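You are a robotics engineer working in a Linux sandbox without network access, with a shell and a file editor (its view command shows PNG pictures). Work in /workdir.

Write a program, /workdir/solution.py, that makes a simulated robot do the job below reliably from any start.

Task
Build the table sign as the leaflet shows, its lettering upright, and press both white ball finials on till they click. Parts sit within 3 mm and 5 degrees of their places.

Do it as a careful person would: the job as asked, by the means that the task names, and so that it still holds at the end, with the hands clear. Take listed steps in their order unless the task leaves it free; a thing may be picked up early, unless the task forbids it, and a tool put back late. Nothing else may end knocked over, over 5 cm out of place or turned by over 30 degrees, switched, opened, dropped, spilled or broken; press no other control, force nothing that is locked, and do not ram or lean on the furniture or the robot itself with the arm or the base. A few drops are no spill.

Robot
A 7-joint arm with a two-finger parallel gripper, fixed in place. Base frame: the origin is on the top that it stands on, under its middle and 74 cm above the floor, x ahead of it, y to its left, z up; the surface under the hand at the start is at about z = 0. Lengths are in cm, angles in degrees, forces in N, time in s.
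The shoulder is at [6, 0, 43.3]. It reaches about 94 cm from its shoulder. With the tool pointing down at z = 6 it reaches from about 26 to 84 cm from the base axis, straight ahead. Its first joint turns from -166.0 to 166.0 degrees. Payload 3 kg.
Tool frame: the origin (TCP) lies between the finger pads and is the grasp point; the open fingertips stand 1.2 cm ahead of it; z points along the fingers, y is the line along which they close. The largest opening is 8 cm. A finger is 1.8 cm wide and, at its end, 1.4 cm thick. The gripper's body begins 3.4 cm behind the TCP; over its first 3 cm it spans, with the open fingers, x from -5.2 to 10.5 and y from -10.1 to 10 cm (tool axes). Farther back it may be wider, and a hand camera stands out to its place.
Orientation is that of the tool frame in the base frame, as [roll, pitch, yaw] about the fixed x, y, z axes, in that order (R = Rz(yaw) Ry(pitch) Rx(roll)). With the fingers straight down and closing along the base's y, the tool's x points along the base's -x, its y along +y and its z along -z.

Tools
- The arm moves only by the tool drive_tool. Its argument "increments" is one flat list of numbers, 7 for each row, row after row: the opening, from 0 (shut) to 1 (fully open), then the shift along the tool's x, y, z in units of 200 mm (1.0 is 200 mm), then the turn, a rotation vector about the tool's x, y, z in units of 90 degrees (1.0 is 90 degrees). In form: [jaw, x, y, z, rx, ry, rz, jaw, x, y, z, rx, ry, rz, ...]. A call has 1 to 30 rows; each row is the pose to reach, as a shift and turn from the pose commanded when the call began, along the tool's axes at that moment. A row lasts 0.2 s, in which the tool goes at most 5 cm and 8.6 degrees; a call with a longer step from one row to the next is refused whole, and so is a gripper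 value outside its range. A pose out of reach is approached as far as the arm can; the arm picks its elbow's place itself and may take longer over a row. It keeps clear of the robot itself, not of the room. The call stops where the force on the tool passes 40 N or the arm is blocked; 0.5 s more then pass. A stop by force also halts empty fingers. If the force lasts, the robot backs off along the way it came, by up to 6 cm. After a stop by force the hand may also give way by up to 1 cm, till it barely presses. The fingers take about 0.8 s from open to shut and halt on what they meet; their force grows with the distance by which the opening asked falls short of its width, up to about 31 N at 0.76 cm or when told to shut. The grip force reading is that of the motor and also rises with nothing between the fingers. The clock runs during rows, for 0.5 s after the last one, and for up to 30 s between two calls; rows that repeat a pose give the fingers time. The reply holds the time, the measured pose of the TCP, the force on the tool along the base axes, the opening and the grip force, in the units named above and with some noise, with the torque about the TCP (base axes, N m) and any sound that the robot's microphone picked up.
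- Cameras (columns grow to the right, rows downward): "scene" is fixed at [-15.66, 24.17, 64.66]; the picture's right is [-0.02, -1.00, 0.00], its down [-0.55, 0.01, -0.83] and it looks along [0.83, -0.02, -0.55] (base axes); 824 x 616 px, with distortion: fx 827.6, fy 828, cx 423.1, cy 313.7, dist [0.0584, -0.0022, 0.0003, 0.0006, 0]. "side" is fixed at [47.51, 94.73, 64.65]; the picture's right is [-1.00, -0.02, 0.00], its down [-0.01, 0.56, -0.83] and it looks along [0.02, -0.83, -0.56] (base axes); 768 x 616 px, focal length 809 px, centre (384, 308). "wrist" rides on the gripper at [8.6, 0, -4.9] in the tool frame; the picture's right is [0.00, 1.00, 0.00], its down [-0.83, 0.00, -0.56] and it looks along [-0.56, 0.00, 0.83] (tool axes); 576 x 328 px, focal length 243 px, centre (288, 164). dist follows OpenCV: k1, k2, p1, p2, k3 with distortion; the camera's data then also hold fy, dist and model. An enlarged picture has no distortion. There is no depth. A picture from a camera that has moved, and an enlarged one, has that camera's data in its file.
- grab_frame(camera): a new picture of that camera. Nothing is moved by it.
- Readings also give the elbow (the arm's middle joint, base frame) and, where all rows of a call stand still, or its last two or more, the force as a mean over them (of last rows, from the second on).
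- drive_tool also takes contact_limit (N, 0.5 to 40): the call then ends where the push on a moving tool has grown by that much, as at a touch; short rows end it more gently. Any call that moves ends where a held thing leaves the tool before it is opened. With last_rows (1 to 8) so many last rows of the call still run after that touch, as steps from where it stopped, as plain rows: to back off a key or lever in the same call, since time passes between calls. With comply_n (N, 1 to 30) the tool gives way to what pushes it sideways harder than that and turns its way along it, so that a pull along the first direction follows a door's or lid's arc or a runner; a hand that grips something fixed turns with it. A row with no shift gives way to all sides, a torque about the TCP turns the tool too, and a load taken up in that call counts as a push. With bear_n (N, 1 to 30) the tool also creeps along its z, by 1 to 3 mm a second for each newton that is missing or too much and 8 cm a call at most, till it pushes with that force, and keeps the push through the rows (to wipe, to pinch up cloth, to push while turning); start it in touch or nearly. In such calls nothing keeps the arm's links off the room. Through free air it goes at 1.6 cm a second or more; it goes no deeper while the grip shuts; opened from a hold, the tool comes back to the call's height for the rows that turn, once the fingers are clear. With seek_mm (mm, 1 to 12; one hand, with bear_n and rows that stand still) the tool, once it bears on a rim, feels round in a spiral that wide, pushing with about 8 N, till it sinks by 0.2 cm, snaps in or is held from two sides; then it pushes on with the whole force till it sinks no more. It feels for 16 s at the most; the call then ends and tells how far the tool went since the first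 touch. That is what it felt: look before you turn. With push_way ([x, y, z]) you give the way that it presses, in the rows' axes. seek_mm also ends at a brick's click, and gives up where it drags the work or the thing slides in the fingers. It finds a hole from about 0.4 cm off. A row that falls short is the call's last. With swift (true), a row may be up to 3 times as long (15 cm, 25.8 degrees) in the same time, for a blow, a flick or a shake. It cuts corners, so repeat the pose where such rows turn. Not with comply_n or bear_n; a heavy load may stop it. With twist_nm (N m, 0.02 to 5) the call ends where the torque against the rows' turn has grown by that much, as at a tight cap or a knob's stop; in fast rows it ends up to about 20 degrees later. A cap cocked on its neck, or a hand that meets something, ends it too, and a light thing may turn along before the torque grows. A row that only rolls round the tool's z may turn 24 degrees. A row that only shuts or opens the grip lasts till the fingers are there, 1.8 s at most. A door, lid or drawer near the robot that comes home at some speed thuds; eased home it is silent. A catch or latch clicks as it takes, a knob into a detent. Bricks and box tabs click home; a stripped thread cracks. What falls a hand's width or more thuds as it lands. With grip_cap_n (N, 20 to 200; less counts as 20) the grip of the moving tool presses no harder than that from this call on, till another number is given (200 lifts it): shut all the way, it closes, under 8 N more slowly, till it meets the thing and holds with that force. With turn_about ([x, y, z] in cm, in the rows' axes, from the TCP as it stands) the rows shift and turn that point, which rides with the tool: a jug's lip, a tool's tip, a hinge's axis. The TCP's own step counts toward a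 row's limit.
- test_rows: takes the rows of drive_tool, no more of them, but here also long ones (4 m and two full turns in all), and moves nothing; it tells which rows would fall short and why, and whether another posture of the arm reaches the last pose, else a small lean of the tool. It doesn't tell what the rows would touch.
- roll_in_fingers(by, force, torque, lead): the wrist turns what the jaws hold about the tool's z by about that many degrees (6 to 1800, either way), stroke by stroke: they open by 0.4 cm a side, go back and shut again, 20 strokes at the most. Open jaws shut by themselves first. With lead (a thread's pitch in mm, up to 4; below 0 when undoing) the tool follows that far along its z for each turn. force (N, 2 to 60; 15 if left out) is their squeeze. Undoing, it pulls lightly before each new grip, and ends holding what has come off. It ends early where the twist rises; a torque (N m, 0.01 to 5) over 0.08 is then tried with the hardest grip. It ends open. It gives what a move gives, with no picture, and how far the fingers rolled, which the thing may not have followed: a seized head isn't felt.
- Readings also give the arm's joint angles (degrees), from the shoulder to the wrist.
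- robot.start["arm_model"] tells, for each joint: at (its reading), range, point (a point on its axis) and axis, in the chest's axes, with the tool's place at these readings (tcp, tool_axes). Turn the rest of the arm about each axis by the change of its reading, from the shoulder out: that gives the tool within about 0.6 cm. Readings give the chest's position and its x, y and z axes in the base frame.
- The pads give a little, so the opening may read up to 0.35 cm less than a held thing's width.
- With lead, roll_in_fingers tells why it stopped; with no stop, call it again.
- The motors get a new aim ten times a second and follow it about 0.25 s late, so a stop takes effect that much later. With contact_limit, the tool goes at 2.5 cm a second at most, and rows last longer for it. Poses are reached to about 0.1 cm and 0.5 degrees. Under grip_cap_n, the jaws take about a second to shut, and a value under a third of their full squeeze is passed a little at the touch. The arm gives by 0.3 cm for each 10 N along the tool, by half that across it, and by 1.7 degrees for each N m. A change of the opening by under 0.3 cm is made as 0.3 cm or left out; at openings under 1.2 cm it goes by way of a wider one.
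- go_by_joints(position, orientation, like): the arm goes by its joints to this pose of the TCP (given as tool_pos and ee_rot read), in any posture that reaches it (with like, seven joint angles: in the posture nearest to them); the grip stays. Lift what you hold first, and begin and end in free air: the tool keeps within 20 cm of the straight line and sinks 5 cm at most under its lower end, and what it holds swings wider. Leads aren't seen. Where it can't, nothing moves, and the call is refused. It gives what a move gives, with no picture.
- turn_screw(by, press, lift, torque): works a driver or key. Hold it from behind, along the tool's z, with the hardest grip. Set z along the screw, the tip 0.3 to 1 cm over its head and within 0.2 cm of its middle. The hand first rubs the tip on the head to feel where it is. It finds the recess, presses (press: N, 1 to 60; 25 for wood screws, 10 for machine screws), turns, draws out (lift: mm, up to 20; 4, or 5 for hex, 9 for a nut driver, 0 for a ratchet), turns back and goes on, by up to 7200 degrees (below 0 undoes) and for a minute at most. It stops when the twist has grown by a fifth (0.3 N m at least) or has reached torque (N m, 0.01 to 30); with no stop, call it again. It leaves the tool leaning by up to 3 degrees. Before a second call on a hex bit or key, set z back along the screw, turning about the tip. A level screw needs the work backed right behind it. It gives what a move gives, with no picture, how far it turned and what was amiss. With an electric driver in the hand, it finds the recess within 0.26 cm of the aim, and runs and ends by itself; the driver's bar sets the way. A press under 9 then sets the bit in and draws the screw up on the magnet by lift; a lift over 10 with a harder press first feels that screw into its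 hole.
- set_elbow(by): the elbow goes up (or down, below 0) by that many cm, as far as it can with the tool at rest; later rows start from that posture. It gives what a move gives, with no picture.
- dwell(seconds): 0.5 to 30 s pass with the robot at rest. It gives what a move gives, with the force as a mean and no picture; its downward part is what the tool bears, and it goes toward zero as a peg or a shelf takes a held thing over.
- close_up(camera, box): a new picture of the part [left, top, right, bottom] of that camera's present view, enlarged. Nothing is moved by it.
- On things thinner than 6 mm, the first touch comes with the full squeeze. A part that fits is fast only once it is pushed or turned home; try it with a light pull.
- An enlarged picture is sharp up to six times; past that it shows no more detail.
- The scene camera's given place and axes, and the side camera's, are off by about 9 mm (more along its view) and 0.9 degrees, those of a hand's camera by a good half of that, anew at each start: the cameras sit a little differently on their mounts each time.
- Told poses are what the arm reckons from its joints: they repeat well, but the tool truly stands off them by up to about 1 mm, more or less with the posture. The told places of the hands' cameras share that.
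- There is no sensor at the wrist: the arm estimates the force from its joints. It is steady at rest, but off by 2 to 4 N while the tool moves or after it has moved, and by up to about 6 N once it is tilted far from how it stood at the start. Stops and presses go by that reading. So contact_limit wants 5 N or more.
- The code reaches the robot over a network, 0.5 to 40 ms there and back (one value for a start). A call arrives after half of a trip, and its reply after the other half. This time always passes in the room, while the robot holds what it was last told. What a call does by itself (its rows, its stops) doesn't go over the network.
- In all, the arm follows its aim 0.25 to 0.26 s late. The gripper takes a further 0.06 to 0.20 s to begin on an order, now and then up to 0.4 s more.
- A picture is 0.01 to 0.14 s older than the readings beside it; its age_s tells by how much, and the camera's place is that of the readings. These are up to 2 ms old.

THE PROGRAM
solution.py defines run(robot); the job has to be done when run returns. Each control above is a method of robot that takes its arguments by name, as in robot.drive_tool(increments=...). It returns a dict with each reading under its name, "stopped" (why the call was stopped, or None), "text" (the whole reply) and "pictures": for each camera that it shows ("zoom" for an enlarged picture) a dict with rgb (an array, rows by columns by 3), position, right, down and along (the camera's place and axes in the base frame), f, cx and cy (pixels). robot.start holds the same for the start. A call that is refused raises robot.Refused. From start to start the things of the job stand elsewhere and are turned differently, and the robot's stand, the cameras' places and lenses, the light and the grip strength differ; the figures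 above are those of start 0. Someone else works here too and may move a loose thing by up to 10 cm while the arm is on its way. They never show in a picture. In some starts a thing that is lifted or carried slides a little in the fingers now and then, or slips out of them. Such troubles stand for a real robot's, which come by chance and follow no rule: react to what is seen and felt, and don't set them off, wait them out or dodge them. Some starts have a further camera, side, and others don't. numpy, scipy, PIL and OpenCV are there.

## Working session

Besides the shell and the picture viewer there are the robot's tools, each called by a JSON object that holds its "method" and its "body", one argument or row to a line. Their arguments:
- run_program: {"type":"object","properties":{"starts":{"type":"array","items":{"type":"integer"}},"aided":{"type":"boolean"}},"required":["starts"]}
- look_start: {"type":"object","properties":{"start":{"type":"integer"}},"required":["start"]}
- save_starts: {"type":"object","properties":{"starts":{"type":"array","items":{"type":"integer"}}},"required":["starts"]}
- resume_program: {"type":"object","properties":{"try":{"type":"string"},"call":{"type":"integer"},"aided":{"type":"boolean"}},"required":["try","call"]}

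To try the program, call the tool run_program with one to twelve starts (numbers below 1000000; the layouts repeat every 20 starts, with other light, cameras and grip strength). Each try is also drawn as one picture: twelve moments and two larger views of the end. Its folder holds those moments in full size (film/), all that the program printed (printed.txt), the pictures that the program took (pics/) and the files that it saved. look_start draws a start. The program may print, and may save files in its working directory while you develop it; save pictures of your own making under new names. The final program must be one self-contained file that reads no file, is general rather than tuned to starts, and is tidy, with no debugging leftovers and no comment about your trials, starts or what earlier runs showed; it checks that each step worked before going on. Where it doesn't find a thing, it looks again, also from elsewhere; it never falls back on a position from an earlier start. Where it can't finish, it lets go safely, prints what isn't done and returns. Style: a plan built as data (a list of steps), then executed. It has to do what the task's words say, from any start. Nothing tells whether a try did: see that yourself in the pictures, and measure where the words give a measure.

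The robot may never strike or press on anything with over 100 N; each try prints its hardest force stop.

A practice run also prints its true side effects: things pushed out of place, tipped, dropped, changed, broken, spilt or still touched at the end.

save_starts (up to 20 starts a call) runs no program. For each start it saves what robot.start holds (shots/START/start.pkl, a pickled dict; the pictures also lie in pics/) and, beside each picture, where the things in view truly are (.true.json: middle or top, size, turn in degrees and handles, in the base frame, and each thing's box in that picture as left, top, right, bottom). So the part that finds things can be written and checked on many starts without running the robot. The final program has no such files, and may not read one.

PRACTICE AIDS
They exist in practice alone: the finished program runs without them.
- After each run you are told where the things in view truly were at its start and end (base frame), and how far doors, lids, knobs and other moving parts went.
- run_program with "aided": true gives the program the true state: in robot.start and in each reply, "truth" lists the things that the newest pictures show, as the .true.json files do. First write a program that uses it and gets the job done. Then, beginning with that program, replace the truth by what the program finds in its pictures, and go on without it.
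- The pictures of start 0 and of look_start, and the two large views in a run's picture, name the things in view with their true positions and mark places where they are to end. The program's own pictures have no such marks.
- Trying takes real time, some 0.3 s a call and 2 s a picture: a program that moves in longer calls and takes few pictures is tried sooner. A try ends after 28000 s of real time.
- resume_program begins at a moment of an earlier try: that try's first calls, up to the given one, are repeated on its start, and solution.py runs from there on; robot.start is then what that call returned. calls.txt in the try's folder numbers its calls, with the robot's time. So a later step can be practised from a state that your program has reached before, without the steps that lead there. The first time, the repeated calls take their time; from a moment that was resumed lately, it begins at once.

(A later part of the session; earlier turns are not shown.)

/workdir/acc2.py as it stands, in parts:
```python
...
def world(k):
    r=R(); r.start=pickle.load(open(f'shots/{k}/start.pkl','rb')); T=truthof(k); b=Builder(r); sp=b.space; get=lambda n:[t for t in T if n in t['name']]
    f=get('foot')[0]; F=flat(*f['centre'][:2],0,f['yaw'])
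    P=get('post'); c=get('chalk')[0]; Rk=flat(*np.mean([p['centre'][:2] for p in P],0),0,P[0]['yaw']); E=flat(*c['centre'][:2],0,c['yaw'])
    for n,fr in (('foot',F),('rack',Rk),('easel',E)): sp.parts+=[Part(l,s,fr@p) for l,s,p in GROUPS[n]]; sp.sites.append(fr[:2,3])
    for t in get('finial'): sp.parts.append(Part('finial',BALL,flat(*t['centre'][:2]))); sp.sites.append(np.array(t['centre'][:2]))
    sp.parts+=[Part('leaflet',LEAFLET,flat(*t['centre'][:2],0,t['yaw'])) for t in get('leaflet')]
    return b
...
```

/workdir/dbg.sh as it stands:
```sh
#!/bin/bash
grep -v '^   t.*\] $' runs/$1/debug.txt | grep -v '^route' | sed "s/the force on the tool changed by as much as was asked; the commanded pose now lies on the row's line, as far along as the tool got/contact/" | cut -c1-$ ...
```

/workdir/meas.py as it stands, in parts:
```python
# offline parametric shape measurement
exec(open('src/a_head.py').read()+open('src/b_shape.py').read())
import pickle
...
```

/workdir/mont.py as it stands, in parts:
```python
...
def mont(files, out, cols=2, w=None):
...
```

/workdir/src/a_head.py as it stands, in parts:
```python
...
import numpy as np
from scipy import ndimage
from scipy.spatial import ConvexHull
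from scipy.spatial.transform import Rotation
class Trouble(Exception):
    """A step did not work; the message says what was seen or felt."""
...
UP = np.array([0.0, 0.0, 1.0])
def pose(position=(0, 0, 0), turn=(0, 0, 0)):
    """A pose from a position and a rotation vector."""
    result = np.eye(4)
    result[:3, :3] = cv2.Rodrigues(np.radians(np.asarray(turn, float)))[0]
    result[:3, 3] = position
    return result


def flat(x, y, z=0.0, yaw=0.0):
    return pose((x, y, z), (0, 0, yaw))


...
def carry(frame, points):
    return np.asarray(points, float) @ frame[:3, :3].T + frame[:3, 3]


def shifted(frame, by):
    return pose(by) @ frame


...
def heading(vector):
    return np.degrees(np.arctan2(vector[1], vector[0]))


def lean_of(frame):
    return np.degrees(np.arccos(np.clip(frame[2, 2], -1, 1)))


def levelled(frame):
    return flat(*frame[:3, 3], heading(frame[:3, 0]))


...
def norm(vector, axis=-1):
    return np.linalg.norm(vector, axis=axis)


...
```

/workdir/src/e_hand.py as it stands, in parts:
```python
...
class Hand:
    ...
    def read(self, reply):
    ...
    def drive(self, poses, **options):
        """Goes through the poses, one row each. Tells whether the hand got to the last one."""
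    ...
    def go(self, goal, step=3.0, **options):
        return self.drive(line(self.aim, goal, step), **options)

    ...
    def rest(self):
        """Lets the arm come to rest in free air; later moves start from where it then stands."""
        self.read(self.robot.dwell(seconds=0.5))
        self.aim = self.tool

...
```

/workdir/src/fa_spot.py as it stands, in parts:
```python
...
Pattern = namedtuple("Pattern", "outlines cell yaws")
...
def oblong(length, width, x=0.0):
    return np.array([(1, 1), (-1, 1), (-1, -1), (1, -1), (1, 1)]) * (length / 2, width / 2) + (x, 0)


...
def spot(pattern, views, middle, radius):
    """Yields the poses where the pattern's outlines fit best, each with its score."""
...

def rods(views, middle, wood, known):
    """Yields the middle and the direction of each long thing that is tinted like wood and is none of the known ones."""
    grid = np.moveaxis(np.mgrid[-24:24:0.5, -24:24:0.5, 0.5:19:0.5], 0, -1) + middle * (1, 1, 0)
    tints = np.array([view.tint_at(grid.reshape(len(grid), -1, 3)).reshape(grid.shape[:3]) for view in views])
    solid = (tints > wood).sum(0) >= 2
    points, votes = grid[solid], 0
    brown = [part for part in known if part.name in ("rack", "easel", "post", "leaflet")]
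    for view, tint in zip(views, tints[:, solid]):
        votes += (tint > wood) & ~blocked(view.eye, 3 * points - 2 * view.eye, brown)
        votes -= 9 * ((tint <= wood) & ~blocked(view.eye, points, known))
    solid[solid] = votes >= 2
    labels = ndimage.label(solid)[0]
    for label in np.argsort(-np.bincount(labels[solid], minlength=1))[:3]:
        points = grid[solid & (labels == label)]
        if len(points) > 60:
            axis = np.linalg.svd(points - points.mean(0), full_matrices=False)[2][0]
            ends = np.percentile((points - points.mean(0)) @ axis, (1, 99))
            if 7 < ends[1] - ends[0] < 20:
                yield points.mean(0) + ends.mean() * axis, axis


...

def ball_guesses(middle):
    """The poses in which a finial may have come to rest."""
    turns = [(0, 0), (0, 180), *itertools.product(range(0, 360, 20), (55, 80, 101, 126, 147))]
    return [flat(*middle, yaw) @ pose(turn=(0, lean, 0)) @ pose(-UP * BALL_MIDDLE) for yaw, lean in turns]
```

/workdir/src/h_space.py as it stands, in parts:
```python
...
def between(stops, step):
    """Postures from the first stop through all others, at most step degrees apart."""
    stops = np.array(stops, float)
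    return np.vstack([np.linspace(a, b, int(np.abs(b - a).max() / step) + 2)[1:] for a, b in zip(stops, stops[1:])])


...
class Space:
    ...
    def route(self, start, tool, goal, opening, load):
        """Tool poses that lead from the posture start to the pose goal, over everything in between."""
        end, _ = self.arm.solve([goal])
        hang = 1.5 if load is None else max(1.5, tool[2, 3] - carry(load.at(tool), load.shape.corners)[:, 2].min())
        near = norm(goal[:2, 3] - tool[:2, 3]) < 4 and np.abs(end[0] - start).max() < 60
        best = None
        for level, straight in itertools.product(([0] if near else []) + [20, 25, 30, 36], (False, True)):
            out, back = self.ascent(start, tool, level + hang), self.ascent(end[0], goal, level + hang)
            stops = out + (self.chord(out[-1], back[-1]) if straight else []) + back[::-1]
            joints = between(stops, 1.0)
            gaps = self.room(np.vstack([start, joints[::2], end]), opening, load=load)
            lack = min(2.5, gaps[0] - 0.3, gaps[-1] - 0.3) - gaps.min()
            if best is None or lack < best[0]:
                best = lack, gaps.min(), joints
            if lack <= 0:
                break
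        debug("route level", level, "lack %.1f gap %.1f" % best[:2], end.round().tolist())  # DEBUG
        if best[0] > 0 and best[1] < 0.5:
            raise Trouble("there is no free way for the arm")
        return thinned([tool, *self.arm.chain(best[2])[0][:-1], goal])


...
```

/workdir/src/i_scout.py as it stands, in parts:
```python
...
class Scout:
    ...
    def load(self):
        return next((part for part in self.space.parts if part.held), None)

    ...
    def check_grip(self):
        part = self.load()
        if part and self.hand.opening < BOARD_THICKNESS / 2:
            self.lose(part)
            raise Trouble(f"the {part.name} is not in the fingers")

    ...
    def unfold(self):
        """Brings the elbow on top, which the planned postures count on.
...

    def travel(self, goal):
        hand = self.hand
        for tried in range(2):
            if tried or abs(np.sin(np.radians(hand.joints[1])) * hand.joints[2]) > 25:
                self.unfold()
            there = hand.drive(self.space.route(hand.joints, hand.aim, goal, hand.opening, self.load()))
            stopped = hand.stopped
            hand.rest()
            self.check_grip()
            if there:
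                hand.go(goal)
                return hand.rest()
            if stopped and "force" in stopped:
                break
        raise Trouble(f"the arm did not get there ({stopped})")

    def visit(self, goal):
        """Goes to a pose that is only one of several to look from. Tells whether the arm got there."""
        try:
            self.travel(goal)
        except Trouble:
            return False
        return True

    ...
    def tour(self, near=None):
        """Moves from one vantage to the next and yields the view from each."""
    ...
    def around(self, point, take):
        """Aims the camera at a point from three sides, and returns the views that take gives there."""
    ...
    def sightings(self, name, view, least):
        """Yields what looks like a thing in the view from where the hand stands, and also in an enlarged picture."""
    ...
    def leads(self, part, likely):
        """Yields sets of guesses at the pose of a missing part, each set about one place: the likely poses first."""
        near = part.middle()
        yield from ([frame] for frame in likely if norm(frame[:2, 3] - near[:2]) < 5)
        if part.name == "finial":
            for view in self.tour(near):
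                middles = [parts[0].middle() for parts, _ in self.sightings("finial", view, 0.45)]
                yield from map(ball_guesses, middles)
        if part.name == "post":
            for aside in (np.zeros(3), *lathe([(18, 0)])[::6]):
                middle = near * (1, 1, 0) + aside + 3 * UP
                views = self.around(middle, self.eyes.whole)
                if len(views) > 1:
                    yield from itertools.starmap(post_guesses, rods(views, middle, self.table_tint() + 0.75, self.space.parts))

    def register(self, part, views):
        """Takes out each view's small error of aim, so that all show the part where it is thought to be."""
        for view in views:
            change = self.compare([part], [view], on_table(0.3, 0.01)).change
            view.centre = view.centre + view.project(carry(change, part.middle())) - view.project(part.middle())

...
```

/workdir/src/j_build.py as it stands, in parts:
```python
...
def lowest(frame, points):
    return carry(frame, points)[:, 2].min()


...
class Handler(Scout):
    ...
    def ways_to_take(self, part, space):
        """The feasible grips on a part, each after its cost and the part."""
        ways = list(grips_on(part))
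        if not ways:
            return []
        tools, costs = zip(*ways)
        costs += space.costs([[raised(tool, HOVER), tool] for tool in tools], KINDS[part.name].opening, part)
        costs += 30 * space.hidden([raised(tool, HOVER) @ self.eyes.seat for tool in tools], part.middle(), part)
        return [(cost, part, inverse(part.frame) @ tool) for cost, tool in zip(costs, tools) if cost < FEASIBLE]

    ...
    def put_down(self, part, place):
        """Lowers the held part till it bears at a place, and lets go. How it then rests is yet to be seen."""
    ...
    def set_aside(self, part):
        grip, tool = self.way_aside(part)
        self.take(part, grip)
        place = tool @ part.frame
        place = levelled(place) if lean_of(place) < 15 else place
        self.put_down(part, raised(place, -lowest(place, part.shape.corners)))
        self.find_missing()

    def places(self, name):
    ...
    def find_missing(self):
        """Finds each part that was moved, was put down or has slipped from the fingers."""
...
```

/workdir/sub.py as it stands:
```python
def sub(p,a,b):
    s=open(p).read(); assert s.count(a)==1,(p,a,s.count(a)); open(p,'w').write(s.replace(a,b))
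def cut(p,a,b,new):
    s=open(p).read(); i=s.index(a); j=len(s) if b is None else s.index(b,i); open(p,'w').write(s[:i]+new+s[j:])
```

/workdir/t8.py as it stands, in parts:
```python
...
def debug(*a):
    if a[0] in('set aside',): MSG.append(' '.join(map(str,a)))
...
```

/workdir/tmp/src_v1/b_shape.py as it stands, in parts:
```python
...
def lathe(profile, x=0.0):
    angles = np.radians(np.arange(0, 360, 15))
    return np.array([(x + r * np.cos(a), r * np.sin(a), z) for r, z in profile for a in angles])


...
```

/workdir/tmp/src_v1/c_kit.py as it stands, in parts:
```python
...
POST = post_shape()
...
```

```bash
cd /workdir; for s in 7 12 1 9; do echo "#### $s"; ./dbg.sh 017_start$s 170 | grep -E "DROPPED|EXAMINED|set aside|free spot|TROUBLE|left the tool|thud" | cut -c1-170 | awk '!s[$0]++' | head -16; done
```

```text
#### 7
   t 91.7 p [24.52, -61.82, 32.05] F [0.6, -1.3, 0.3] w 3.16 q [-72, 25, -3, 100, 10, 60, 54] ['heard: thud']
DROPPED [('post', [36.9, -65.6, 8.0], -135.0, 0), ('post', [18.4, -70.7, 0.9], -86.0, 90)]
TROUBLE the post is not in the fingers [('foot', [23.8, -61.1, 1.6], 30.0, 0), ('post', [36.9, -65.6, 8.0], -135.0, 0), ('post', [18.4, -70.7, 0.9], -86.0, 90), ('board',
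EXAMINED post q 0.28 [ 44.81 -40.93  12.47] lean 129 [(52, -174), (128, -144), (129, -136)] [('post', [36.9, -65.6, 8.0], -135.0, 0), ('post', [18.4, -70.7, 0.9], -86.0, 
EXAMINED post q 0.92 [ 18.4  -70.73   0.82] lean 90 [(90, 339), (90, 471), (90, 531)] [('post', [36.9, -65.6, 8.0], -135.0, 0), ('post', [18.4, -70.7, 0.9], -86.0, 90)]
free spot [ 26. -29.   0.] 16.22537602771878 1.0
TROUBLE the hand has no room to move the post [('foot', [23.8, -61.1, 1.6], 30.0, 0), ('post', [36.9, -65.6, 8.0], -135.0, 0), ('post', [18.4, -70.7, 0.9], -86.0, 90), ('
free spot [ 24. -26.   0.] 16.660933537336845 1.0
free spot [ 28. -27.   0.] 16.864884994373227 0.9895833333333334
set aside 104 pick slant 10 handle 12.1 put slant 10 lean 90 -> 90
EXAMINED post q 0.00 [ 50.02 -32.22   9.2 ] lean 17 [(17, 0), (17, 0), (17, 0)] [('post', [36.9, -65.6, 8.0], -135.0, 0), ('post', [30.5, -22.9, 0.9], -30.0, 90)]
EXAMINED post q 0.42 [ 30.67 -21.71   1.74] lean 120 [(120, -93), (120, -34), (114, -59)] [('post', [36.9, -65.6, 8.0], -135.0, 0), ('post', [30.5, -22.9, 0.9], -30.0, 90
EXAMINED post q 0.14 [ 37.3  -36.17  13.56] lean 37 [(37, -332), (37, -316), (37, -321)] [('post', [36.9, -65.6, 8.0], -135.0, 0), ('post', [30.5, -22.9, 0.9], -30.0, 90)
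EXAMINED post q 0.00 [14.67 -7.92 11.1 ] lean 88 [(88, 0), (88, 0), (88, 0)] [('post', [36.9, -65.6, 8.0], -135.0, 0), ('post', [30.5, -22.9, 0.9], -30.0, 90)]
TROUBLE the post could not be found again [('foot', [23.8, -61.1, 1.6], 30.0, 0), ('post', [36.9, -65.6, 8.0], -135.0, 0), ('post', [30.5, -22.9, 0.9], -30.0, 90), ('boar
EXAMINED post q 0.25 [ 31.26 -19.89   4.88] lean 26 [(27, -252), (26, -247), (26, -206)] [('post', [36.9, -65.6, 8.0], -135.0, 0), ('post', [30.5, -22.9, 0.9], -30.0, 90)
#### 12
   t 96.3 p [15.27, 72.48, 17.8] F [-0.7, -0.7, 1.2] w 0.0 q [87, 51, -5, 80, 5, 50, 80] ['stopped in row 5: the held thing left the tool; the commanded pose is now the m
TROUBLE the post is not in the fingers [('foot', [8.1, 58.8, 1.6], 175.0, 0), ('post', [15.3, 72.5, 8.0], 0.0, 0), ('post', [21.7, 72.5, 8.0], 0.0, 0), ('board', [27.5, 3
EXAMINED post q 0.71 [15.28 72.34  7.93] lean 0 [(0, 216)] [('post', [15.3, 72.5, 8.0], 0.0, 0), ('post', [21.7, 72.5, 8.0], 0.0, 0)]
   t 163.0 p [10.68, 64.12, 32.04] F [-1.6, -0.8, 1.3] w 3.17 q [90, 23, -6, 104, 12, 55, 78] ['heard: thud']
DROPPED [('post', [21.4, 68.0, 1.1], -180.0, 90), ('post', [21.7, 72.5, 8.0], 0.0, 0)]
TROUBLE the post is not in the fingers [('foot', [8.1, 58.8, 1.6], 175.0, 0), ('post', [21.4, 68.0, 1.1], -180.0, 90), ('post', [21.7, 72.5, 8.0], 0.0, 0), ('board', [27.
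EXAMINED post q 0.00 [-5.17 80.16 17.16] lean 104 [(104, 0), (104, 0), (104, 0)] [('post', [21.4, 68.0, 1.1], -180.0, 90), ('post', [21.7, 72.5, 8.0], 0.0, 0)]
EXAMINED post q 0.84 [21.42 67.99  0.9 ] lean 90 [(90, 202), (90, 342), (90, 402)] [('post', [21.4, 68.0, 1.1], -180.0, 90), ('post', [21.7, 72.5, 8.0], 0.0, 0)]
free spot [-3. 40.  0.] 15.405976688270918 1.0
TROUBLE the hand has no room to move the post [('foot', [8.1, 58.8, 1.6], 175.0, 0), ('post', [21.4, 68.0, 1.1], -180.0, 90), ('post', [21.7, 72.5, 8.0], 0.0, 0), ('board
free spot [ 3. 41.  0.] 14.118342698097528 1.0
free spot [ 9. 38.  0.] 14.002288005016375 1.0
set aside 15 pick slant 20 handle 12.1 put slant 70 lean 90 -> 0
TROUBLE the fingers met something on the way to the post [('foot', [8.1, 58.8, 1.6], 175.0, 0), ('post', [21.4, 68.0, 1.1], -180.0, 90), ('post', [21.7, 72.5, 8.0], 0.0, 
#### 1
   t 90.2 p [66.48, 35.94, 17.76] F [-0.7, -0.3, 0.1] w 0.0 q [32, 46, -1, 88, 1, 46, 75] ['stopped in row 6: the held thing left the tool; the commanded pose is now the 
TROUBLE the post is not in the fingers [('foot', [54.4, 24.3, 1.6], 127.0, 0), ('post', [62.1, 40.4, 8.0], -45.0, 0), ('post', [66.5, 36.0, 8.0], -43.0, 1), ('board', [45
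EXAMINED post q 0.84 [66.59 35.95  7.92] lean 0 [(0, 296)] [('post', [62.1, 40.4, 8.0], -45.0, 0), ('post', [66.6, 35.9, 8.0], -43.0, 0)]
   t 159.7 p [58.01, 31.99, 32.15] F [-0.4, 1.7, -0.5] w 0.0 q [27, 22, 6, 104, -5, 63, -10] ['heard: thud', 'stopped in row 2: the held thing left the tool; the commande
DROPPED [('post', [62.9, 37.6, 3.4], 136.0, 90), ('post', [66.6, 35.9, 8.0], -48.0, 0)]
TROUBLE the post is not in the fingers [('foot', [54.4, 24.3, 1.6], 127.0, 0), ('post', [62.9, 37.6, 3.4], 136.0, 90), ('post', [66.6, 35.9, 8.0], -48.0, 0), ('board', [4
EXAMINED post q 0.24 [36.53 48.01 10.03] lean 145 [(35, -222), (145, -180), (145, -194)] [('post', [62.9, 37.6, 3.4], 136.0, 90), ('post', [66.6, 35.9, 8.0], -48.0, 0)]
EXAMINED post q 0.23 [22.3  44.72  4.75] lean 49 [(125, -303), (126, -285), (49, -258)] [('post', [62.9, 37.6, 3.4], 136.0, 90), ('post', [66.6, 35.9, 8.0], -48.0, 0)]
TROUBLE the post could not be found again [('foot', [54.4, 24.3, 1.6], 127.0, 0), ('post', [62.9, 37.6, 3.4], 136.0, 90), ('post', [66.6, 35.9, 8.0], -48.0, 0), ('board',
EXAMINED post q 0.20 [38.66 46.82 11.69] lean 139 [(134, -281), (136, -265), (139, -209)] [('post', [62.9, 37.6, 3.4], 136.0, 90), ('post', [66.6, 35.9, 8.0], -48.0, 0)]
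EXAMINED post q 0.23 [20.   45.35  5.43] lean 124 [(125, -224), (127, -229), (124, -220)] [('post', [62.9, 37.6, 3.4], 136.0, 90), ('post', [66.6, 35.9, 8.0], -48.0, 0)]
EXAMINED post q 0.33 [34.75 49.22 11.08] lean 44 [(37, -201), (43, -171), (44, -144)] [('post', [62.9, 37.6, 3.4], 136.0, 90), ('post', [66.6, 35.9, 8.0], -48.0, 0)]
EXAMINED post q 0.33 [34.92 48.75 10.59] lean 37 [(36, -235), (37, -129), (44, -132)] [('post', [62.9, 37.6, 3.4], 136.0, 90), ('post', [66.6, 35.9, 8.0], -48.0, 0)]
EXAMINED post q 0.00 [43.06 50.28 17.75] lean 89 [(89, 0), (89, 0), (89, 0)] [('post', [62.9, 37.6, 3.4], 136.0, 90), ('post', [66.6, 35.9, 8.0], -48.0, 0)]
#### 9
   t 107.6 p [54.35, 21.66, 32.08] F [-1.9, -0.3, 0.8] w 3.17 q [23, 6, 0, 127, 9, 49, 62] ['heard: thud']
DROPPED [('post', [58.5, 29.8, 8.0], -45.0, 0), ('post', [58.0, 17.0, 1.1], 126.0, 90)]
TROUBLE the post is not in the fingers [('foot', [40.5, 15.8, 1.6], -101.0, 0), ('post', [58.5, 29.8, 8.0], -45.0, 0), ('post', [58.0, 17.0, 1.1], 126.0, 90), ('board', [
EXAMINED post q 0.27 [34.58 39.85  8.47] lean 92 [(92, -192), (88, -244), (89, -244)] [('post', [58.5, 29.8, 8.0], -45.0, 0), ('post', [58.0, 17.0, 1.1], 126.0, 90)]
EXAMINED post q 0.87 [57.97 17.01  0.94] lean 90 [(90, 206), (90, 471), (90, 506)] [('post', [58.5, 29.8, 8.0], -45.0, 0), ('post', [58.0, 17.0, 1.1], 126.0, 90)]
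free spot [44. 37.  0.] 11.482762092449576 1.0
set aside 13 pick slant 0 handle 12.1 put slant 90 lean 90 -> 0
   t 267.1 p [60.79, 13.09, 6.52] F [-0.8, -1.4, 1.3] w 0.0 q [14, 42, -1, 119, 1, 18, 67] ['stopped in row 5: the held thing left the tool; the commanded pose is now the
TROUBLE the post is not in the fingers [('foot', [40.5, 15.8, 1.6], -101.0, 0), ('post', [58.5, 29.8, 8.0], -45.0, 0), ('post', [58.1, 16.7, 1.1], 125.0, 90), ('board', [
EXAMINED post q 0.84 [58.19 16.65  0.91] lean 90 [(90, 142), (90, 436), (90, 459)] [('post', [58.5, 29.8, 8.0], -45.0, 0), ('post', [58.1, 16.7, 1.1], 125.0, 90)]
set aside 17 pick slant 0 handle 12.1 put slant 90 lean 90 -> 0
TROUBLE there is no free way for the arm [('foot', [40.5, 15.8, 1.6], -101.0, 0), ('post', [58.5, 29.8, 8.0], -45.0, 0), ('post', [58.1, 16.7, 1.1], 125.0, 90), ('board',
free spot [39. 37.  0.] 10.406992472097091 1.0
set aside 16 pick slant 0 handle 12.1 put slant 90 lean 90 -> 0
set aside 19 pick slant 0 handle 12.1 put slant 90 lean 90 -> 0
   t 408.5 p [43.79, 37.09, 18.27] F [-1.6, -1.5, 5.5] w 0.0 q [-4, 49, 27, 116, 68, 77, -157] ['stopped in row 11: the held thing left the tool; the commanded pose is no
```

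```bash
cd /workdir; grep -n -B14 -A3 "t 408.5" runs/017_start9/debug.txt | cut -c1-230; grep -B6 -m1 "no free way" runs/017_start9/debug.txt | cut -c1-200; echo; grep -B12 -m1 "fingers met" runs/017_start12/debug.txt | cut -c1-200
```

```text
296-   t 387.2 p [60.99, 12.75, 7.43] F [-2.2, 0.4, 0.0] w 4.25 q [24, 42, -10, 119, 18, 21, 55] 
297-   t 388.2 p [61.0, 12.75, 7.44] F [-2.2, 0.4, 0.0] w 4.25 q [24, 42, -10, 119, 18, 21, 55] 
298-fit ['post']  q 0.95 [-0.05  0.06  0.09] [ 0.1 -0.  -0.1] -> ([53.92, 22.68, 1.0], [42.9, 82.4, -42.6]) n134 L37
299-   t 389.4 p [60.82, 12.75, 5.56] F [-2.2, 0.5, 0.4] w 4.25 q [24, 45, -9, 118, 19, 19, 55] 
300-   t 391.6 p [60.94, 12.77, 1.58] F [-1.4, 0.5, 0.7] w 4.25 q [22, 51, -7, 114, 19, 17, 54] 
301-   t 392.6 p [60.93, 12.78, 1.59] F [-1.2, 0.6, 0.8] w 4.25 q [22, 51, -7, 114, 19, 16, 54] 
302-   t 393.3 p [60.81, 12.84, 1.5] F [-0.6, 0.0, 1.3] w 4.25 q [22, 51, -6, 114, 20, 16, 54] 
303-   t 395.1 p [60.8, 12.81, 1.51] F [-0.9, -0.8, 1.1] w 1.76 q [22, 51, -7, 114, 20, 15, 54] 
304-   t 396.6 p [60.8, 12.73, 6.49] F [-1.2, 0.2, 0.0] w 1.76 q [24, 43, -9, 119, 19, 19, 55] 
305-   t 397.6 p [60.81, 12.73, 6.48] F [-1.2, 0.2, 0.1] w 1.76 q [24, 43, -9, 119, 19, 19, 55] 
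306-fit ['post'] held q 0.97 [ 0.11  0.01 -0.08] [-0.  -0.1  0.3] -> ([53.88, 22.69, 6.02], [43.1, 82.1, -42.9]) n174 L39
307-TRUTH [('post', [58.5, 29.8, 8.0], -45.0, 0), ('post', [58.1, 16.6, 6.1], 17.0, 90)]
308-route level 25 lack -0.3 gap 1.5 [[20.0, 45.0, 2.0, 115.0, 81.0, 92.0, -161.0]]
309-   t 405.5 p [44.37, 31.38, 22.77] F [-1.0, -2.5, 3.8] w 1.76 q [1, 30, 20, 123, 57, 74, -100] 
310:   t 408.5 p [43.79, 37.09, 18.27] F [-1.6, -1.5, 5.5] w 0.0 q [-4, 49, 27, 116, 68, 77, -157] ['stopped in row 11: the held thing left the tool; the commanded pose is now the measured one']
311-   t 409.5 p [43.79, 37.09, 18.28] F [-1.8, -1.5, 5.6] w 0.0 q [-4, 49, 27, 116, 68, 77, -157] 
312-TROUBLE the post is not in the fingers [('foot', [40.5, 15.8, 1.6], -101.0, 0), ('post', [58.5, 29.8, 8.0], -45.0, 0), ('post', [40.3, 43.1, 1.1], -60.0, 90), ('board', [42.1, -3.9, 7.2], -135.0, 0), ('inial', [28.8, 7.5, 1.1]
313-   t 411.4 p [43.74, 37.06, 34.01] F [-2.9, -1.0, 5.2] w 0.0 q [-11, 26, 34, 126, 74, 84, -146] 
fit ['post']  q 0.84 [0.01 0.   0.  ] [ 0.4 -0.6  0. ] -> ([53.98, 22.61, 0.91], [42.7, 82.4, -42.6]) n1174 L36
EXAMINED post q 0.84 [58.19 16.65  0.91] lean 90 [(90, 142), (90, 436), (90, 459)] [('post', [58.5, 29.8, 8.0], -45.0, 0), ('post', [58.1, 16.7, 1.1], 125.0, 90)]
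free spot [44. 37.  0.] 11.482762092449576 1.0
set aside 17 pick slant 0 handle 12.1 put slant 90 lean 90 -> 0
   t 352.1 p [65.23, 23.22, 28.21] F [-0.7, -0.9, 0.7] w 4.25 q [16, 23, 6, 112, -1, 39, -199] 
route level 36 lack 1.1 gap -0.3 [[13.0, 41.0, 0.0, 119.0, 0.0, 19.0, 68.0]]
TROUBLE there is no free way for the arm [('foot', [40.5, 15.8, 1.6], -101.0, 0), ('post', [58.5, 29.8, 8.0], -45.0, 0), ('post', [58.1, 16.7, 1.1], 125.0, 90), ('board', [42.1, -3.9, 7.2], -135.0, 0)

free spot [-3. 40.  0.] 15.405976688270918 1.0
set aside 15 pick slant 20 handle 12.1 put slant 70 lean 90 -> 0
   t 262.5 p [29.63, 70.82, 37.14] F [-0.6, -0.4, 2.2] w 4.26 q [51, 41, 31, 73, -27, 68, -115] 
route level 20 lack -0.3 gap 1.5 [[69.0, 63.0, 0.0, 73.0, 23.0, 54.0, 54.0]]
   t 268.2 p [26.18, 68.4, 23.71] F [-0.3, 0.1, 0.8] w 4.26 q [62, 46, 11, 78, 8, 63, 24] 
   t 271.0 p [26.16, 67.99, 7.72] F [0.2, -0.9, 3.2] w 4.26 q [65, 63, 6, 73, 17, 53, 57] 
   t 272.0 p [26.16, 67.98, 7.72] F [0.2, -0.5, 3.2] w 4.26 q [65, 63, 6, 73, 17, 52, 57] 
   t 272.7 p [26.16, 67.98, 7.72] F [0.3, -0.5, 3.2] w 4.26 q [65, 63, 6, 73, 17, 52, 57] 
   t 273.7 p [26.16, 67.98, 7.72] F [0.2, -0.5, 3.1] w 4.26 q [65, 63, 6, 73, 17, 52, 57] 
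fit ['post']  q 0.90 [-0.07  0.01  0.1 ] [-0.  -0.   0.1] -> ([14.06, 68.0, 1.01], [0.4, 90.1, 0.5]) n204 L31
   t 275.0 p [26.2, 68.02, 5.8] F [-0.5, 1.0, 2.3] w 4.26 q [65, 66, 6, 70, 17, 52, 57] 
   t 277.1 p [26.24, 68.06, 3.34] F [0.5, -2.0, 4.4] w 4.24 q [65, 70, 7, 68, 17, 52, 57] ["stopped in row 8: the force on the tool changed by as much as was asked; the commanded pose now lies on the 
TROUBLE the fingers met something on the way to the post [('foot', [8.1, 58.8, 1.6], 175.0, 0), ('post', [21.4, 68.0, 1.1], -180.0, 90), ('post', [21.7, 72.5, 8.0], 0.0, 0), ('board', [27.5, 37.0, 7.2
```

```bash
cd /workdir; s=3; ./dbg.sh 017_start$s 170 | grep -E "DROPPED|EXAMINED|set aside|free spot|TROUBLE|left the tool|thud" | cut -c1-170 | awk '!s[$0]++' | head -24
```

```text
   t 94.0 p [27.31, 65.51, 32.24] F [-0.3, 1.0, 0.0] w 3.15 q [67, 30, 7, 94, -11, 55, -101] ['heard: thud']
DROPPED [('post', [15.3, 67.5, 8.0], 0.0, 0), ('post', [33.3, 67.0, 4.3], -177.0, 90)]
TROUBLE the post is not in the fingers [('foot', [30.7, 64.5, 1.6], 93.0, 0), ('post', [15.3, 67.5, 8.0], 0.0, 0), ('post', [33.3, 67.0, 4.3], -177.0, 90), ('board', [27.
EXAMINED post q 0.92 [33.21 66.98  4.24] lean 90 [(90, 151), (90, 421), (90, 478)] [('post', [15.3, 67.5, 8.0], 0.0, 0), ('post', [33.3, 67.0, 4.3], -177.0, 90)]
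free spot [ 4. 53.  0.] 13.965624380822197 1.0
set aside 7 pick slant 0 handle 12.1 put slant 90 lean 90 -> 0
EXAMINED post q 0.86 [ 3.58 52.82  7.25] lean 0 [(0, 382)] [('post', [15.3, 67.5, 8.0], 0.0, 0), ('post', [3.6, 52.9, 7.3], 180.0, 0)]
TROUBLE the finial is not as it was seen [('foot', [30.7, 64.5, 1.6], 93.0, 0), ('post', [31.0, 57.9, 8.7], -87.0, 0), ('post', [30.3, 71.1, 8.7], 93.0, 0), ('board', [30
EXAMINED finial q 0.92 [12.5  46.56  1.19] lean 1 [(48, 51), (49, 55), (1, 85)] [('inial', [14.3, 40.9, 1.1], -5.0, 0), ('inial', [12.5, 46.6, 1.1], -123.0, 0)]
   t 546.8 p [18.2, 52.11, 21.41] F [-1.2, 0.1, 0.1] w 3.19 q [38, 32, 42, 115, -28, 61, -173] ['heard: thud']
DROPPED [('inial', [13.0, 39.3, 1.1], -31.0, 0), ('inial', [11.1, 5.8, 1.2], 4.0, 147)]
TROUBLE the finial is not in the fingers [('foot', [30.7, 64.5, 1.6], 93.0, 0), ('post', [31.0, 57.9, 8.7], -87.0, 0), ('post', [30.3, 71.1, 8.7], 93.0, 0), ('board', [30
EXAMINED finial q 0.94 [13.01 39.28  1.18] lean 3 [(50, 40), (75, 43), (3, 71)] [('inial', [13.0, 39.3, 1.1], -31.0, 0), ('inial', [11.1, 5.8, 1.2], 4.0, 147)]
TROUBLE the finial is not as it was seen [('foot', [30.7, 64.5, 1.6], 93.0, 0), ('post', [31.0, 57.9, 8.7], -87.0, 0), ('post', [30.3, 71.2, 8.7], 93.0, 0), ('board', [30
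EXAMINED finial q 0.57 [20.44  8.6   1.09] lean 122 [(124, 23), (122, 27), (93, 7)] [('inial', [30.3, 71.7, 16.1], 152.0, 0), ('inial', [11.1, 5.8, 1.2], 4.0, 147)]
EXAMINED finial q 0.00 [ 12.79 -27.4    1.14] lean 101 [(101, 0), (126, 0), (147, 0)] [('inial', [30.3, 71.7, 16.1], 152.0, 0), ('inial', [11.1, 5.8, 1.2], 4.0, 147)]
EXAMINED finial q 0.58 [13.65  9.83  1.13] lean 52 [(98, 10), (124, 11), (52, 20)] [('inial', [30.3, 71.7, 16.1], 152.0, 0), ('inial', [11.1, 5.8, 1.2], 4.0, 147)]
EXAMINED finial q 0.00 [ 13.88 -31.48   1.14] lean 101 [(101, 0), (126, 0), (147, 0)] [('inial', [30.3, 71.7, 16.1], 152.0, 0), ('inial', [11.1, 5.8, 1.2], 4.0, 147)]
EXAMINED finial q 0.00 [ 20.21 -24.95   1.14] lean 101 [(101, 0), (126, 0), (147, 0)] [('inial', [30.3, 71.7, 16.1], 152.0, 0), ('inial', [11.1, 5.8, 1.2], 4.0, 147)]
TROUBLE the finial could not be found again [('foot', [30.7, 64.5, 1.6], 93.0, 0), ('post', [31.0, 57.9, 8.7], -87.0, 0), ('post', [30.3, 71.2, 8.7], 93.0, 0), ('board', 
EXAMINED finial q 0.46 [20.41  8.53  1.09] lean 52 [(52, -1), (52, 3), (0, -7)] [('inial', [30.3, 71.7, 16.1], 152.0, 0), ('inial', [11.1, 5.8, 1.2], 4.0, 147)]
EXAMINED finial q 0.59 [13.72  9.88  1.14] lean 82 [(82, 16), (123, 12), (52, 11)] [('inial', [30.3, 71.7, 16.1], 152.0, 0), ('inial', [11.1, 5.8, 1.2], 4.0, 147)]
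EXAMINED finial q 0.00 [ 13.85 -31.48   1.14] lean 101 [(101, 0), (126, 0), (147, 0)] [('inial', [30.3, 71.7, 16.1], 152.0, 0), ('inial', [11.1, 5.8, 1.2], 4.0, 147)]
EXAMINED finial q 0.43 [20.38  8.59  1.14] lean 102 [(55, -14), (102, -3), (1, -12)] [('inial', [30.3, 71.7, 16.1], 152.0, 0), ('inial', [11.1, 5.8, 1.2], 4.0, 147)]
```

```bash
cd /workdir; cat > t9.py <<'E'
exec(open('/workdir/acc2.py').read().split("if __name__=='__main__':\n  for k in range(20):\n    b=")[0])
import sys
def groups(L):
    out=[];cur=[]
    for i,l in enumerate(L):
        if l['tag']=='around' and l['picture']['f']<250: cur.append(i)
        elif cur: out+= [cur[k:k+3] for k in range(0,len(cur),3)]; cur=[]
    return out
if __name__=='__main__':
    r=sys.argv[1]; L=load(r); G=groups(L); print(G)
    ims=[cv2.convertScaleAbs(L[i]['picture']['rgb'][...,::-1].copy(),alpha=1.3) for g in map(int,sys.argv[2:]) for i in G[g]]
    mont(ims,'tmp/a.png',3)
E
python3 t9.py 017_start7 0 1 2
```

```text
[[18, 19, 20], [30, 31, 32], [36, 37, 38], [39, 40, 41], [42, 43], [47, 48, 49], [50, 51, 52], [56, 57, 58], [59, 60, 61], [62, 63], [67, 68, 69], [70, 71, 72], [76, 77, 78], [79, 80, 81], [82, 83]]
```

View /workdir/tmp/a.png

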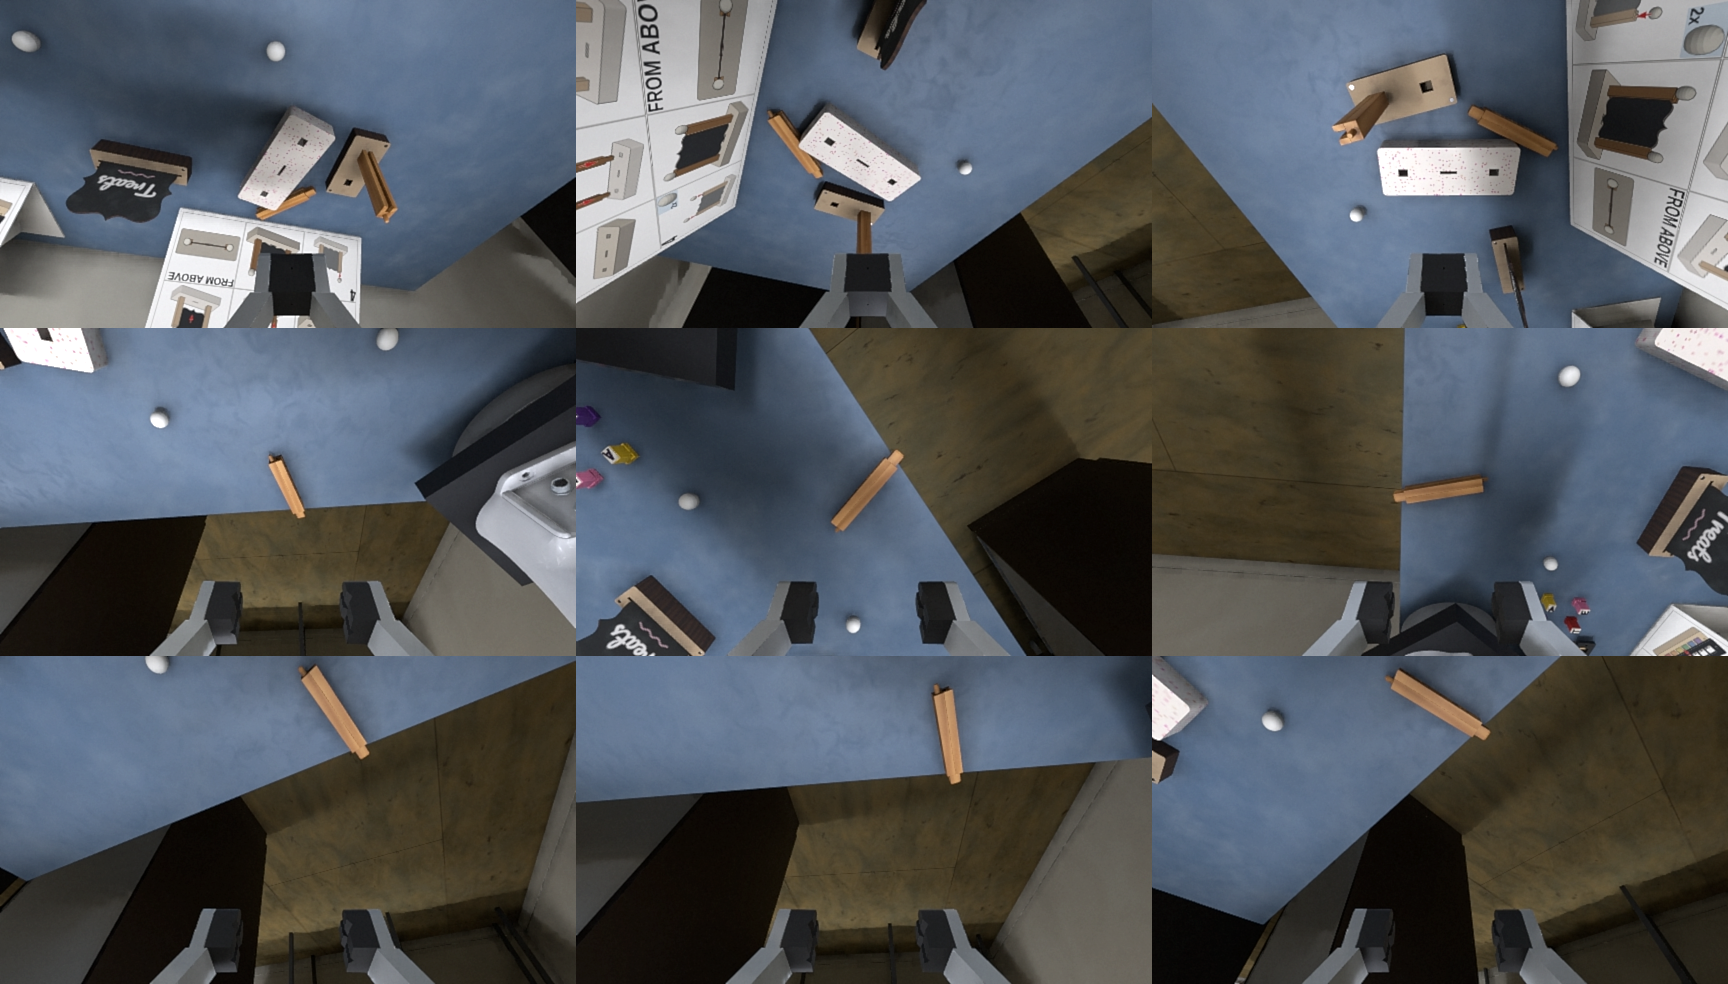

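```bash
cd /workdir; cat > t10.py <<'E'
exec(open('/workdir/t9.py').read().split("if __name__=='__main__':\n    r=")[0])
import ast,re
cases=[('016_start19',0),('016_start7',0),('016_start12',0),('016_start3',0),('016_start14',0),('016_start6',0),('017_start19',0),('017_start7',0),('017_start7',1),('017_start12',0),('017_start1',0),('017_start9',0),('017_start3',0)]
for r,g in cases:
    L=load(r); G=groups(L); k=int(r.split('start')[1]); b=world(k)
    l=[l for l in open(f'runs/{r}/debug.txt') if l.startswith('DROPPED')][0]; T=ast.literal_eval(l[8:]); t=[t for t in T if t[3]>30]
    if not t: continue
    c=np.array(t[0][1]) if g==0 else np.array((30.5,-22.9,.9))
    views=[mk(L[i]) for i in G[g]]
    out=[]
    for h in (1.2,4.0):
        P=Pattern([(h, oblong(12,2.5))],0.4,range(0,180,6)); t0=time.time()
        out.append(['%.1f/%.2f'%(norm(f[:2,3]-c[:2]),s) for f,s in itertools.islice(spot(P,views,c+(5,5,0),30),4)])
    print(r,c,out,'%.1f'%(time.time()-t0))
E
python3 t10.py
```

```text
016_start19 [15.8 48.6  0.9] [['0.6/0.76', '2.2/0.69', '3.4/0.52', '17.1/0.51'], ['18.6/0.50', '16.5/0.37', '27.6/0.37', '21.4/0.37']] 0.2
016_start7 [ 22.7 -71.5   0.9] [['0.3/0.77', '2.5/0.59', '3.1/0.54', '11.6/0.45'], ['18.9/0.51', '11.7/0.42', '11.3/0.41', '16.7/0.41']] 0.2
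016_start12 [ 4.1 64.9  1.1] [['1.0/0.58', '2.2/0.45', '4.2/0.41', '15.7/0.35'], ['12.2/0.40', '8.6/0.39', '3.2/0.39', '9.0/0.39']] 0.2
016_start3 [33.4 67.2  4.3] [['16.4/0.48', '12.7/0.47', '15.1/0.40', '9.2/0.38'], ['15.5/0.54', '13.2/0.46', '0.6/0.45', '3.4/0.44']] 0.2
016_start14 [ 6.  62.2  1.1] [['0.6/0.71', '2.3/0.60', '3.5/0.53', '5.2/0.45'], ['27.2/0.39', '16.9/0.39', '21.5/0.37', '20.5/0.36']] 0.2
016_start6 [25.5 45.1  4.1] [['25.9/0.43', '24.2/0.41', '27.9/0.37', '22.5/0.37'], ['1.4/0.65', '1.8/0.56', '5.0/0.51', '5.0/0.43']] 0.2
017_start7 [ 18.4 -70.7   0.9] [['0.6/0.69', '2.2/0.58', '9.8/0.43', '15.0/0.43'], ['14.4/0.48', '13.9/0.43', '9.8/0.42', '15.7/0.40']] 0.2
017_start7 [ 30.5 -22.9   0.9] [['0.3/0.79', '2.6/0.67', '3.5/0.54', '5.6/0.46'], ['0.8/0.39', '2.1/0.31', '3.7/0.27', '11.5/0.23']] 0.2
017_start12 [21.4 68.   1.1] [['1.5/0.57', '1.4/0.54', '7.2/0.43', '4.6/0.39'], ['11.4/0.42', '17.7/0.42', '15.6/0.40', '20.5/0.40']] 0.2
017_start1 [62.9 37.6  3.4] [['22.9/0.42', '22.3/0.41', '21.5/0.34', '17.3/0.33'], ['0.3/0.72', '2.5/0.61', '3.1/0.50', '5.4/0.44']] 0.2
017_start9 [58.  17.   1.1] [['0.3/0.71', '2.6/0.60', '3.2/0.54', '9.3/0.48'], ['19.5/0.39', '16.3/0.38', '14.0/0.36', '8.5/0.35']] 0.2
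017_start3 [33.3 67.   4.3] [['16.2/0.48', '12.7/0.47', '15.1/0.39', '8.8/0.37'], ['14.2/0.53', '1.0/0.48', '16.6/0.47', '11.5/0.44']] 0.2
```

```bash
cd /workdir; cp -r src tmp/src_v2; cat > e1.py <<'E'
from sub import *
cut('src/fa_spot.py','def rods(','def ball_guesses','''def fallen_posts(views, middle):
    """The middle and the direction of whatever looks most like a post that lies flat, or with one end on something."""
    found = []
    for height, slope in ((1.1, 0), (4.0, 0), (2.7, 14), (4.0, 28)):
        axis = pose(turn=(0, -slope, 0))[:3, 0]
        half = np.array([(0, -1.25), (6, -1.25), (6, 1.25), (0, 1.25)]) * (axis[0], 1)
        outlines = [(height + 3 * end * axis[2], end * half) for end in (1, -1)]
        for frame, score in itertools.islice(spot(Pattern(outlines, 0.4, range(0, 360, 6)), views, middle, 30), 2):
            found.append((score, carry(frame, UP * height), frame[:3, :3] @ axis))
    return [lead for score, *lead in sorted(found, key=lambda lead: -lead[0]) if score > 0.4]


def post_guesses(middle, axis):
    """The poses of a post that lies along an axis, with either end first."""
    turns = [flat(*middle, heading(way)) @ pose(turn=(0, np.degrees(np.arccos(way[2])), 0)) for way in (axis, -axis)]
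    return [turn @ flat(0, 0, -POST.middle[2] - 0.2, roll) for turn in turns for roll in range(0, 360, 45)]


''')
sub('src/a_head.py','from scipy import ndimage\n','')
cut('src/i_scout.py','        yield from ([frame] for frame in likely','    def register','''        yield from ([frame] for frame in likely if norm((carry(frame, part.shape.middle) - near)[:2]) < 5)
        if part.name == "finial":
            for view in self.tour(near):
                middles = [parts[0].middle() for parts, _ in self.sightings("finial", view, 0.45)]
                yield from map(ball_guesses, middles)
        if part.name == "post":
            for aside in (np.zeros(3), *lathe([(18, 0)])[::6]):
                middle = near * (1, 1, 0) + aside + 3 * UP
                views = self.around(middle, self.eyes.whole)
                yield from itertools.starmap(post_guesses, fallen_posts(views, middle) if len(views) > 1 else ())

''')
cut('src/i_scout.py','    def travel(self, goal):','    def visit(','''    def travel(self, goal):
        """Goes to the goal through free air; where that fails, once more by way of the middle of the workplace."""
        hand = self.hand
        for tried in range(2):
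            if tried or abs(np.sin(np.radians(hand.joints[1])) * hand.joints[2]) > 25:
                self.unfold()
            route = self.space.route(hand.joints, hand.aim, goal, hand.opening, self.load())
            if not route:
                continue
            there, stopped = hand.drive(route), hand.stopped
            hand.rest()
            self.check_grip()
            if there:
                hand.go(goal)
                return hand.rest()
            if stopped and "force" in stopped:
                raise Trouble("the arm met something on its way")
        raise Trouble("there is no free way for the arm")

''')
sub('src/h_space.py','''            raise Trouble("there is no free way for the arm")
''','''            return []
''')
sub('src/h_space.py','over everything in between."""','over everything in between, if any do."""')
cut('src/j_build.py','        place = tool @ part.frame\n','        self.find_missing()','''        place = tool @ part.frame
        place = levelled(place) if lean_of(place) < 15 else place
        centring = (tool[:3, 3] - carry(place, part.shape.middle)) * (1, 1, 0)
        self.put_down(part, shifted(place, centring - UP * lowest(place, part.shape.corners)))
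''')
E
python3 e1.py; ./build.sh
cat > t10.py <<'E'
exec(open('/workdir/t9.py').read().split("if __name__=='__main__':\n    r=")[0])
import ast,re
cases=[('016_start19',0),('016_start7',0),('016_start12',0),('016_start3',0),('016_start14',0),('016_start6',0),('017_start19',0),('017_start7',0),('017_start7',1),('017_start12',0),('017_start1',0),('017_start9',0),('017_start3',0)]
for r,g in cases:
    L=load(r); G=groups(L); k=int(r.split('start')[1]); b=world(k)
    l=[l for l in open(f'runs/{r}/debug.txt') if l.startswith('DROPPED')][0]; T=ast.literal_eval(l[8:]); t=[t for t in T if t[3]>30]
    if not t: continue
    c=np.array(t[0][1]) if g==0 else np.array((30.5,-22.9,.9))
    views=[mk(L[i]) for i in G[g]]; t0=time.time()
    print(r,c,['%.1f/%.0f'%(norm(m-c),np.degrees(np.arcsin(a[2]))) for m,a in fallen_posts(views,c+(5,5,0))],'%.1f'%(time.time()-t0))
E
python3 t10.py
```

```text
016_start19 [15.8 48.6  0.9] ['0.7/0', '2.2/0', '1.8/14', '18.8/0', '21.3/14', '17.7/28', '5.9/28'] 2.0
016_start7 [ 22.7 -71.5   0.9] ['0.3/0', '1.9/14', '2.6/0', '11.5/14', '19.2/0', '3.1/28', '10.5/28', '12.1/0'] 2.3
016_start12 [ 4.1 64.9  1.1] ['1.0/0', '1.7/14', '3.1/14', '16.6/28', '2.2/0', '16.4/28'] 2.3
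016_start3 [33.4 67.2  4.3] ['15.5/0', '16.5/14', '14.9/14', '16.9/0', '13.1/0', '13.2/0', '17.0/28', '13.9/28'] 2.0
016_start14 [ 6.  62.2  1.1] ['0.3/0', '1.7/14', '3.0/0', '2.8/14', '18.6/28', '3.1/28'] 2.2
016_start6 [25.5 45.1  4.1] ['1.4/0', '1.8/0', '1.4/28', '10.9/14', '25.1/14', '2.7/28', '26.1/0', '24.4/0'] 2.2
017_start7 [ 18.4 -70.7   0.9] ['0.7/0', '2.6/0', '14.8/14', '2.4/14', '14.8/0', '14.5/28', '14.2/0', '3.2/28'] 2.2
017_start7 [ 30.5 -22.9   0.9] ['0.3/0', '1.9/14', '2.6/0', '3.0/14', '3.2/28', '4.2/28'] 2.1
017_start12 [21.4 68.   1.1] ['1.6/14', '3.1/28', '1.5/0', '7.2/14', '1.4/0', '7.8/28', '11.8/0', '18.0/0'] 1.9
017_start1 [62.9 37.6  3.4] ['0.7/0', '2.6/0', '1.5/28', '0.8/14', '2.6/14', '1.5/28', '22.9/0'] 1.9
017_start9 [58.  17.   1.1] ['0.3/0', '1.6/14', '2.6/0', '3.3/14', '12.9/28', '5.4/28'] 1.8
017_start3 [33.3 67.   4.3] ['14.2/0', '16.1/14', '16.5/0', '14.9/14', '1.1/0', '13.1/0', '16.6/28', '1.4/28'] 1.7
```

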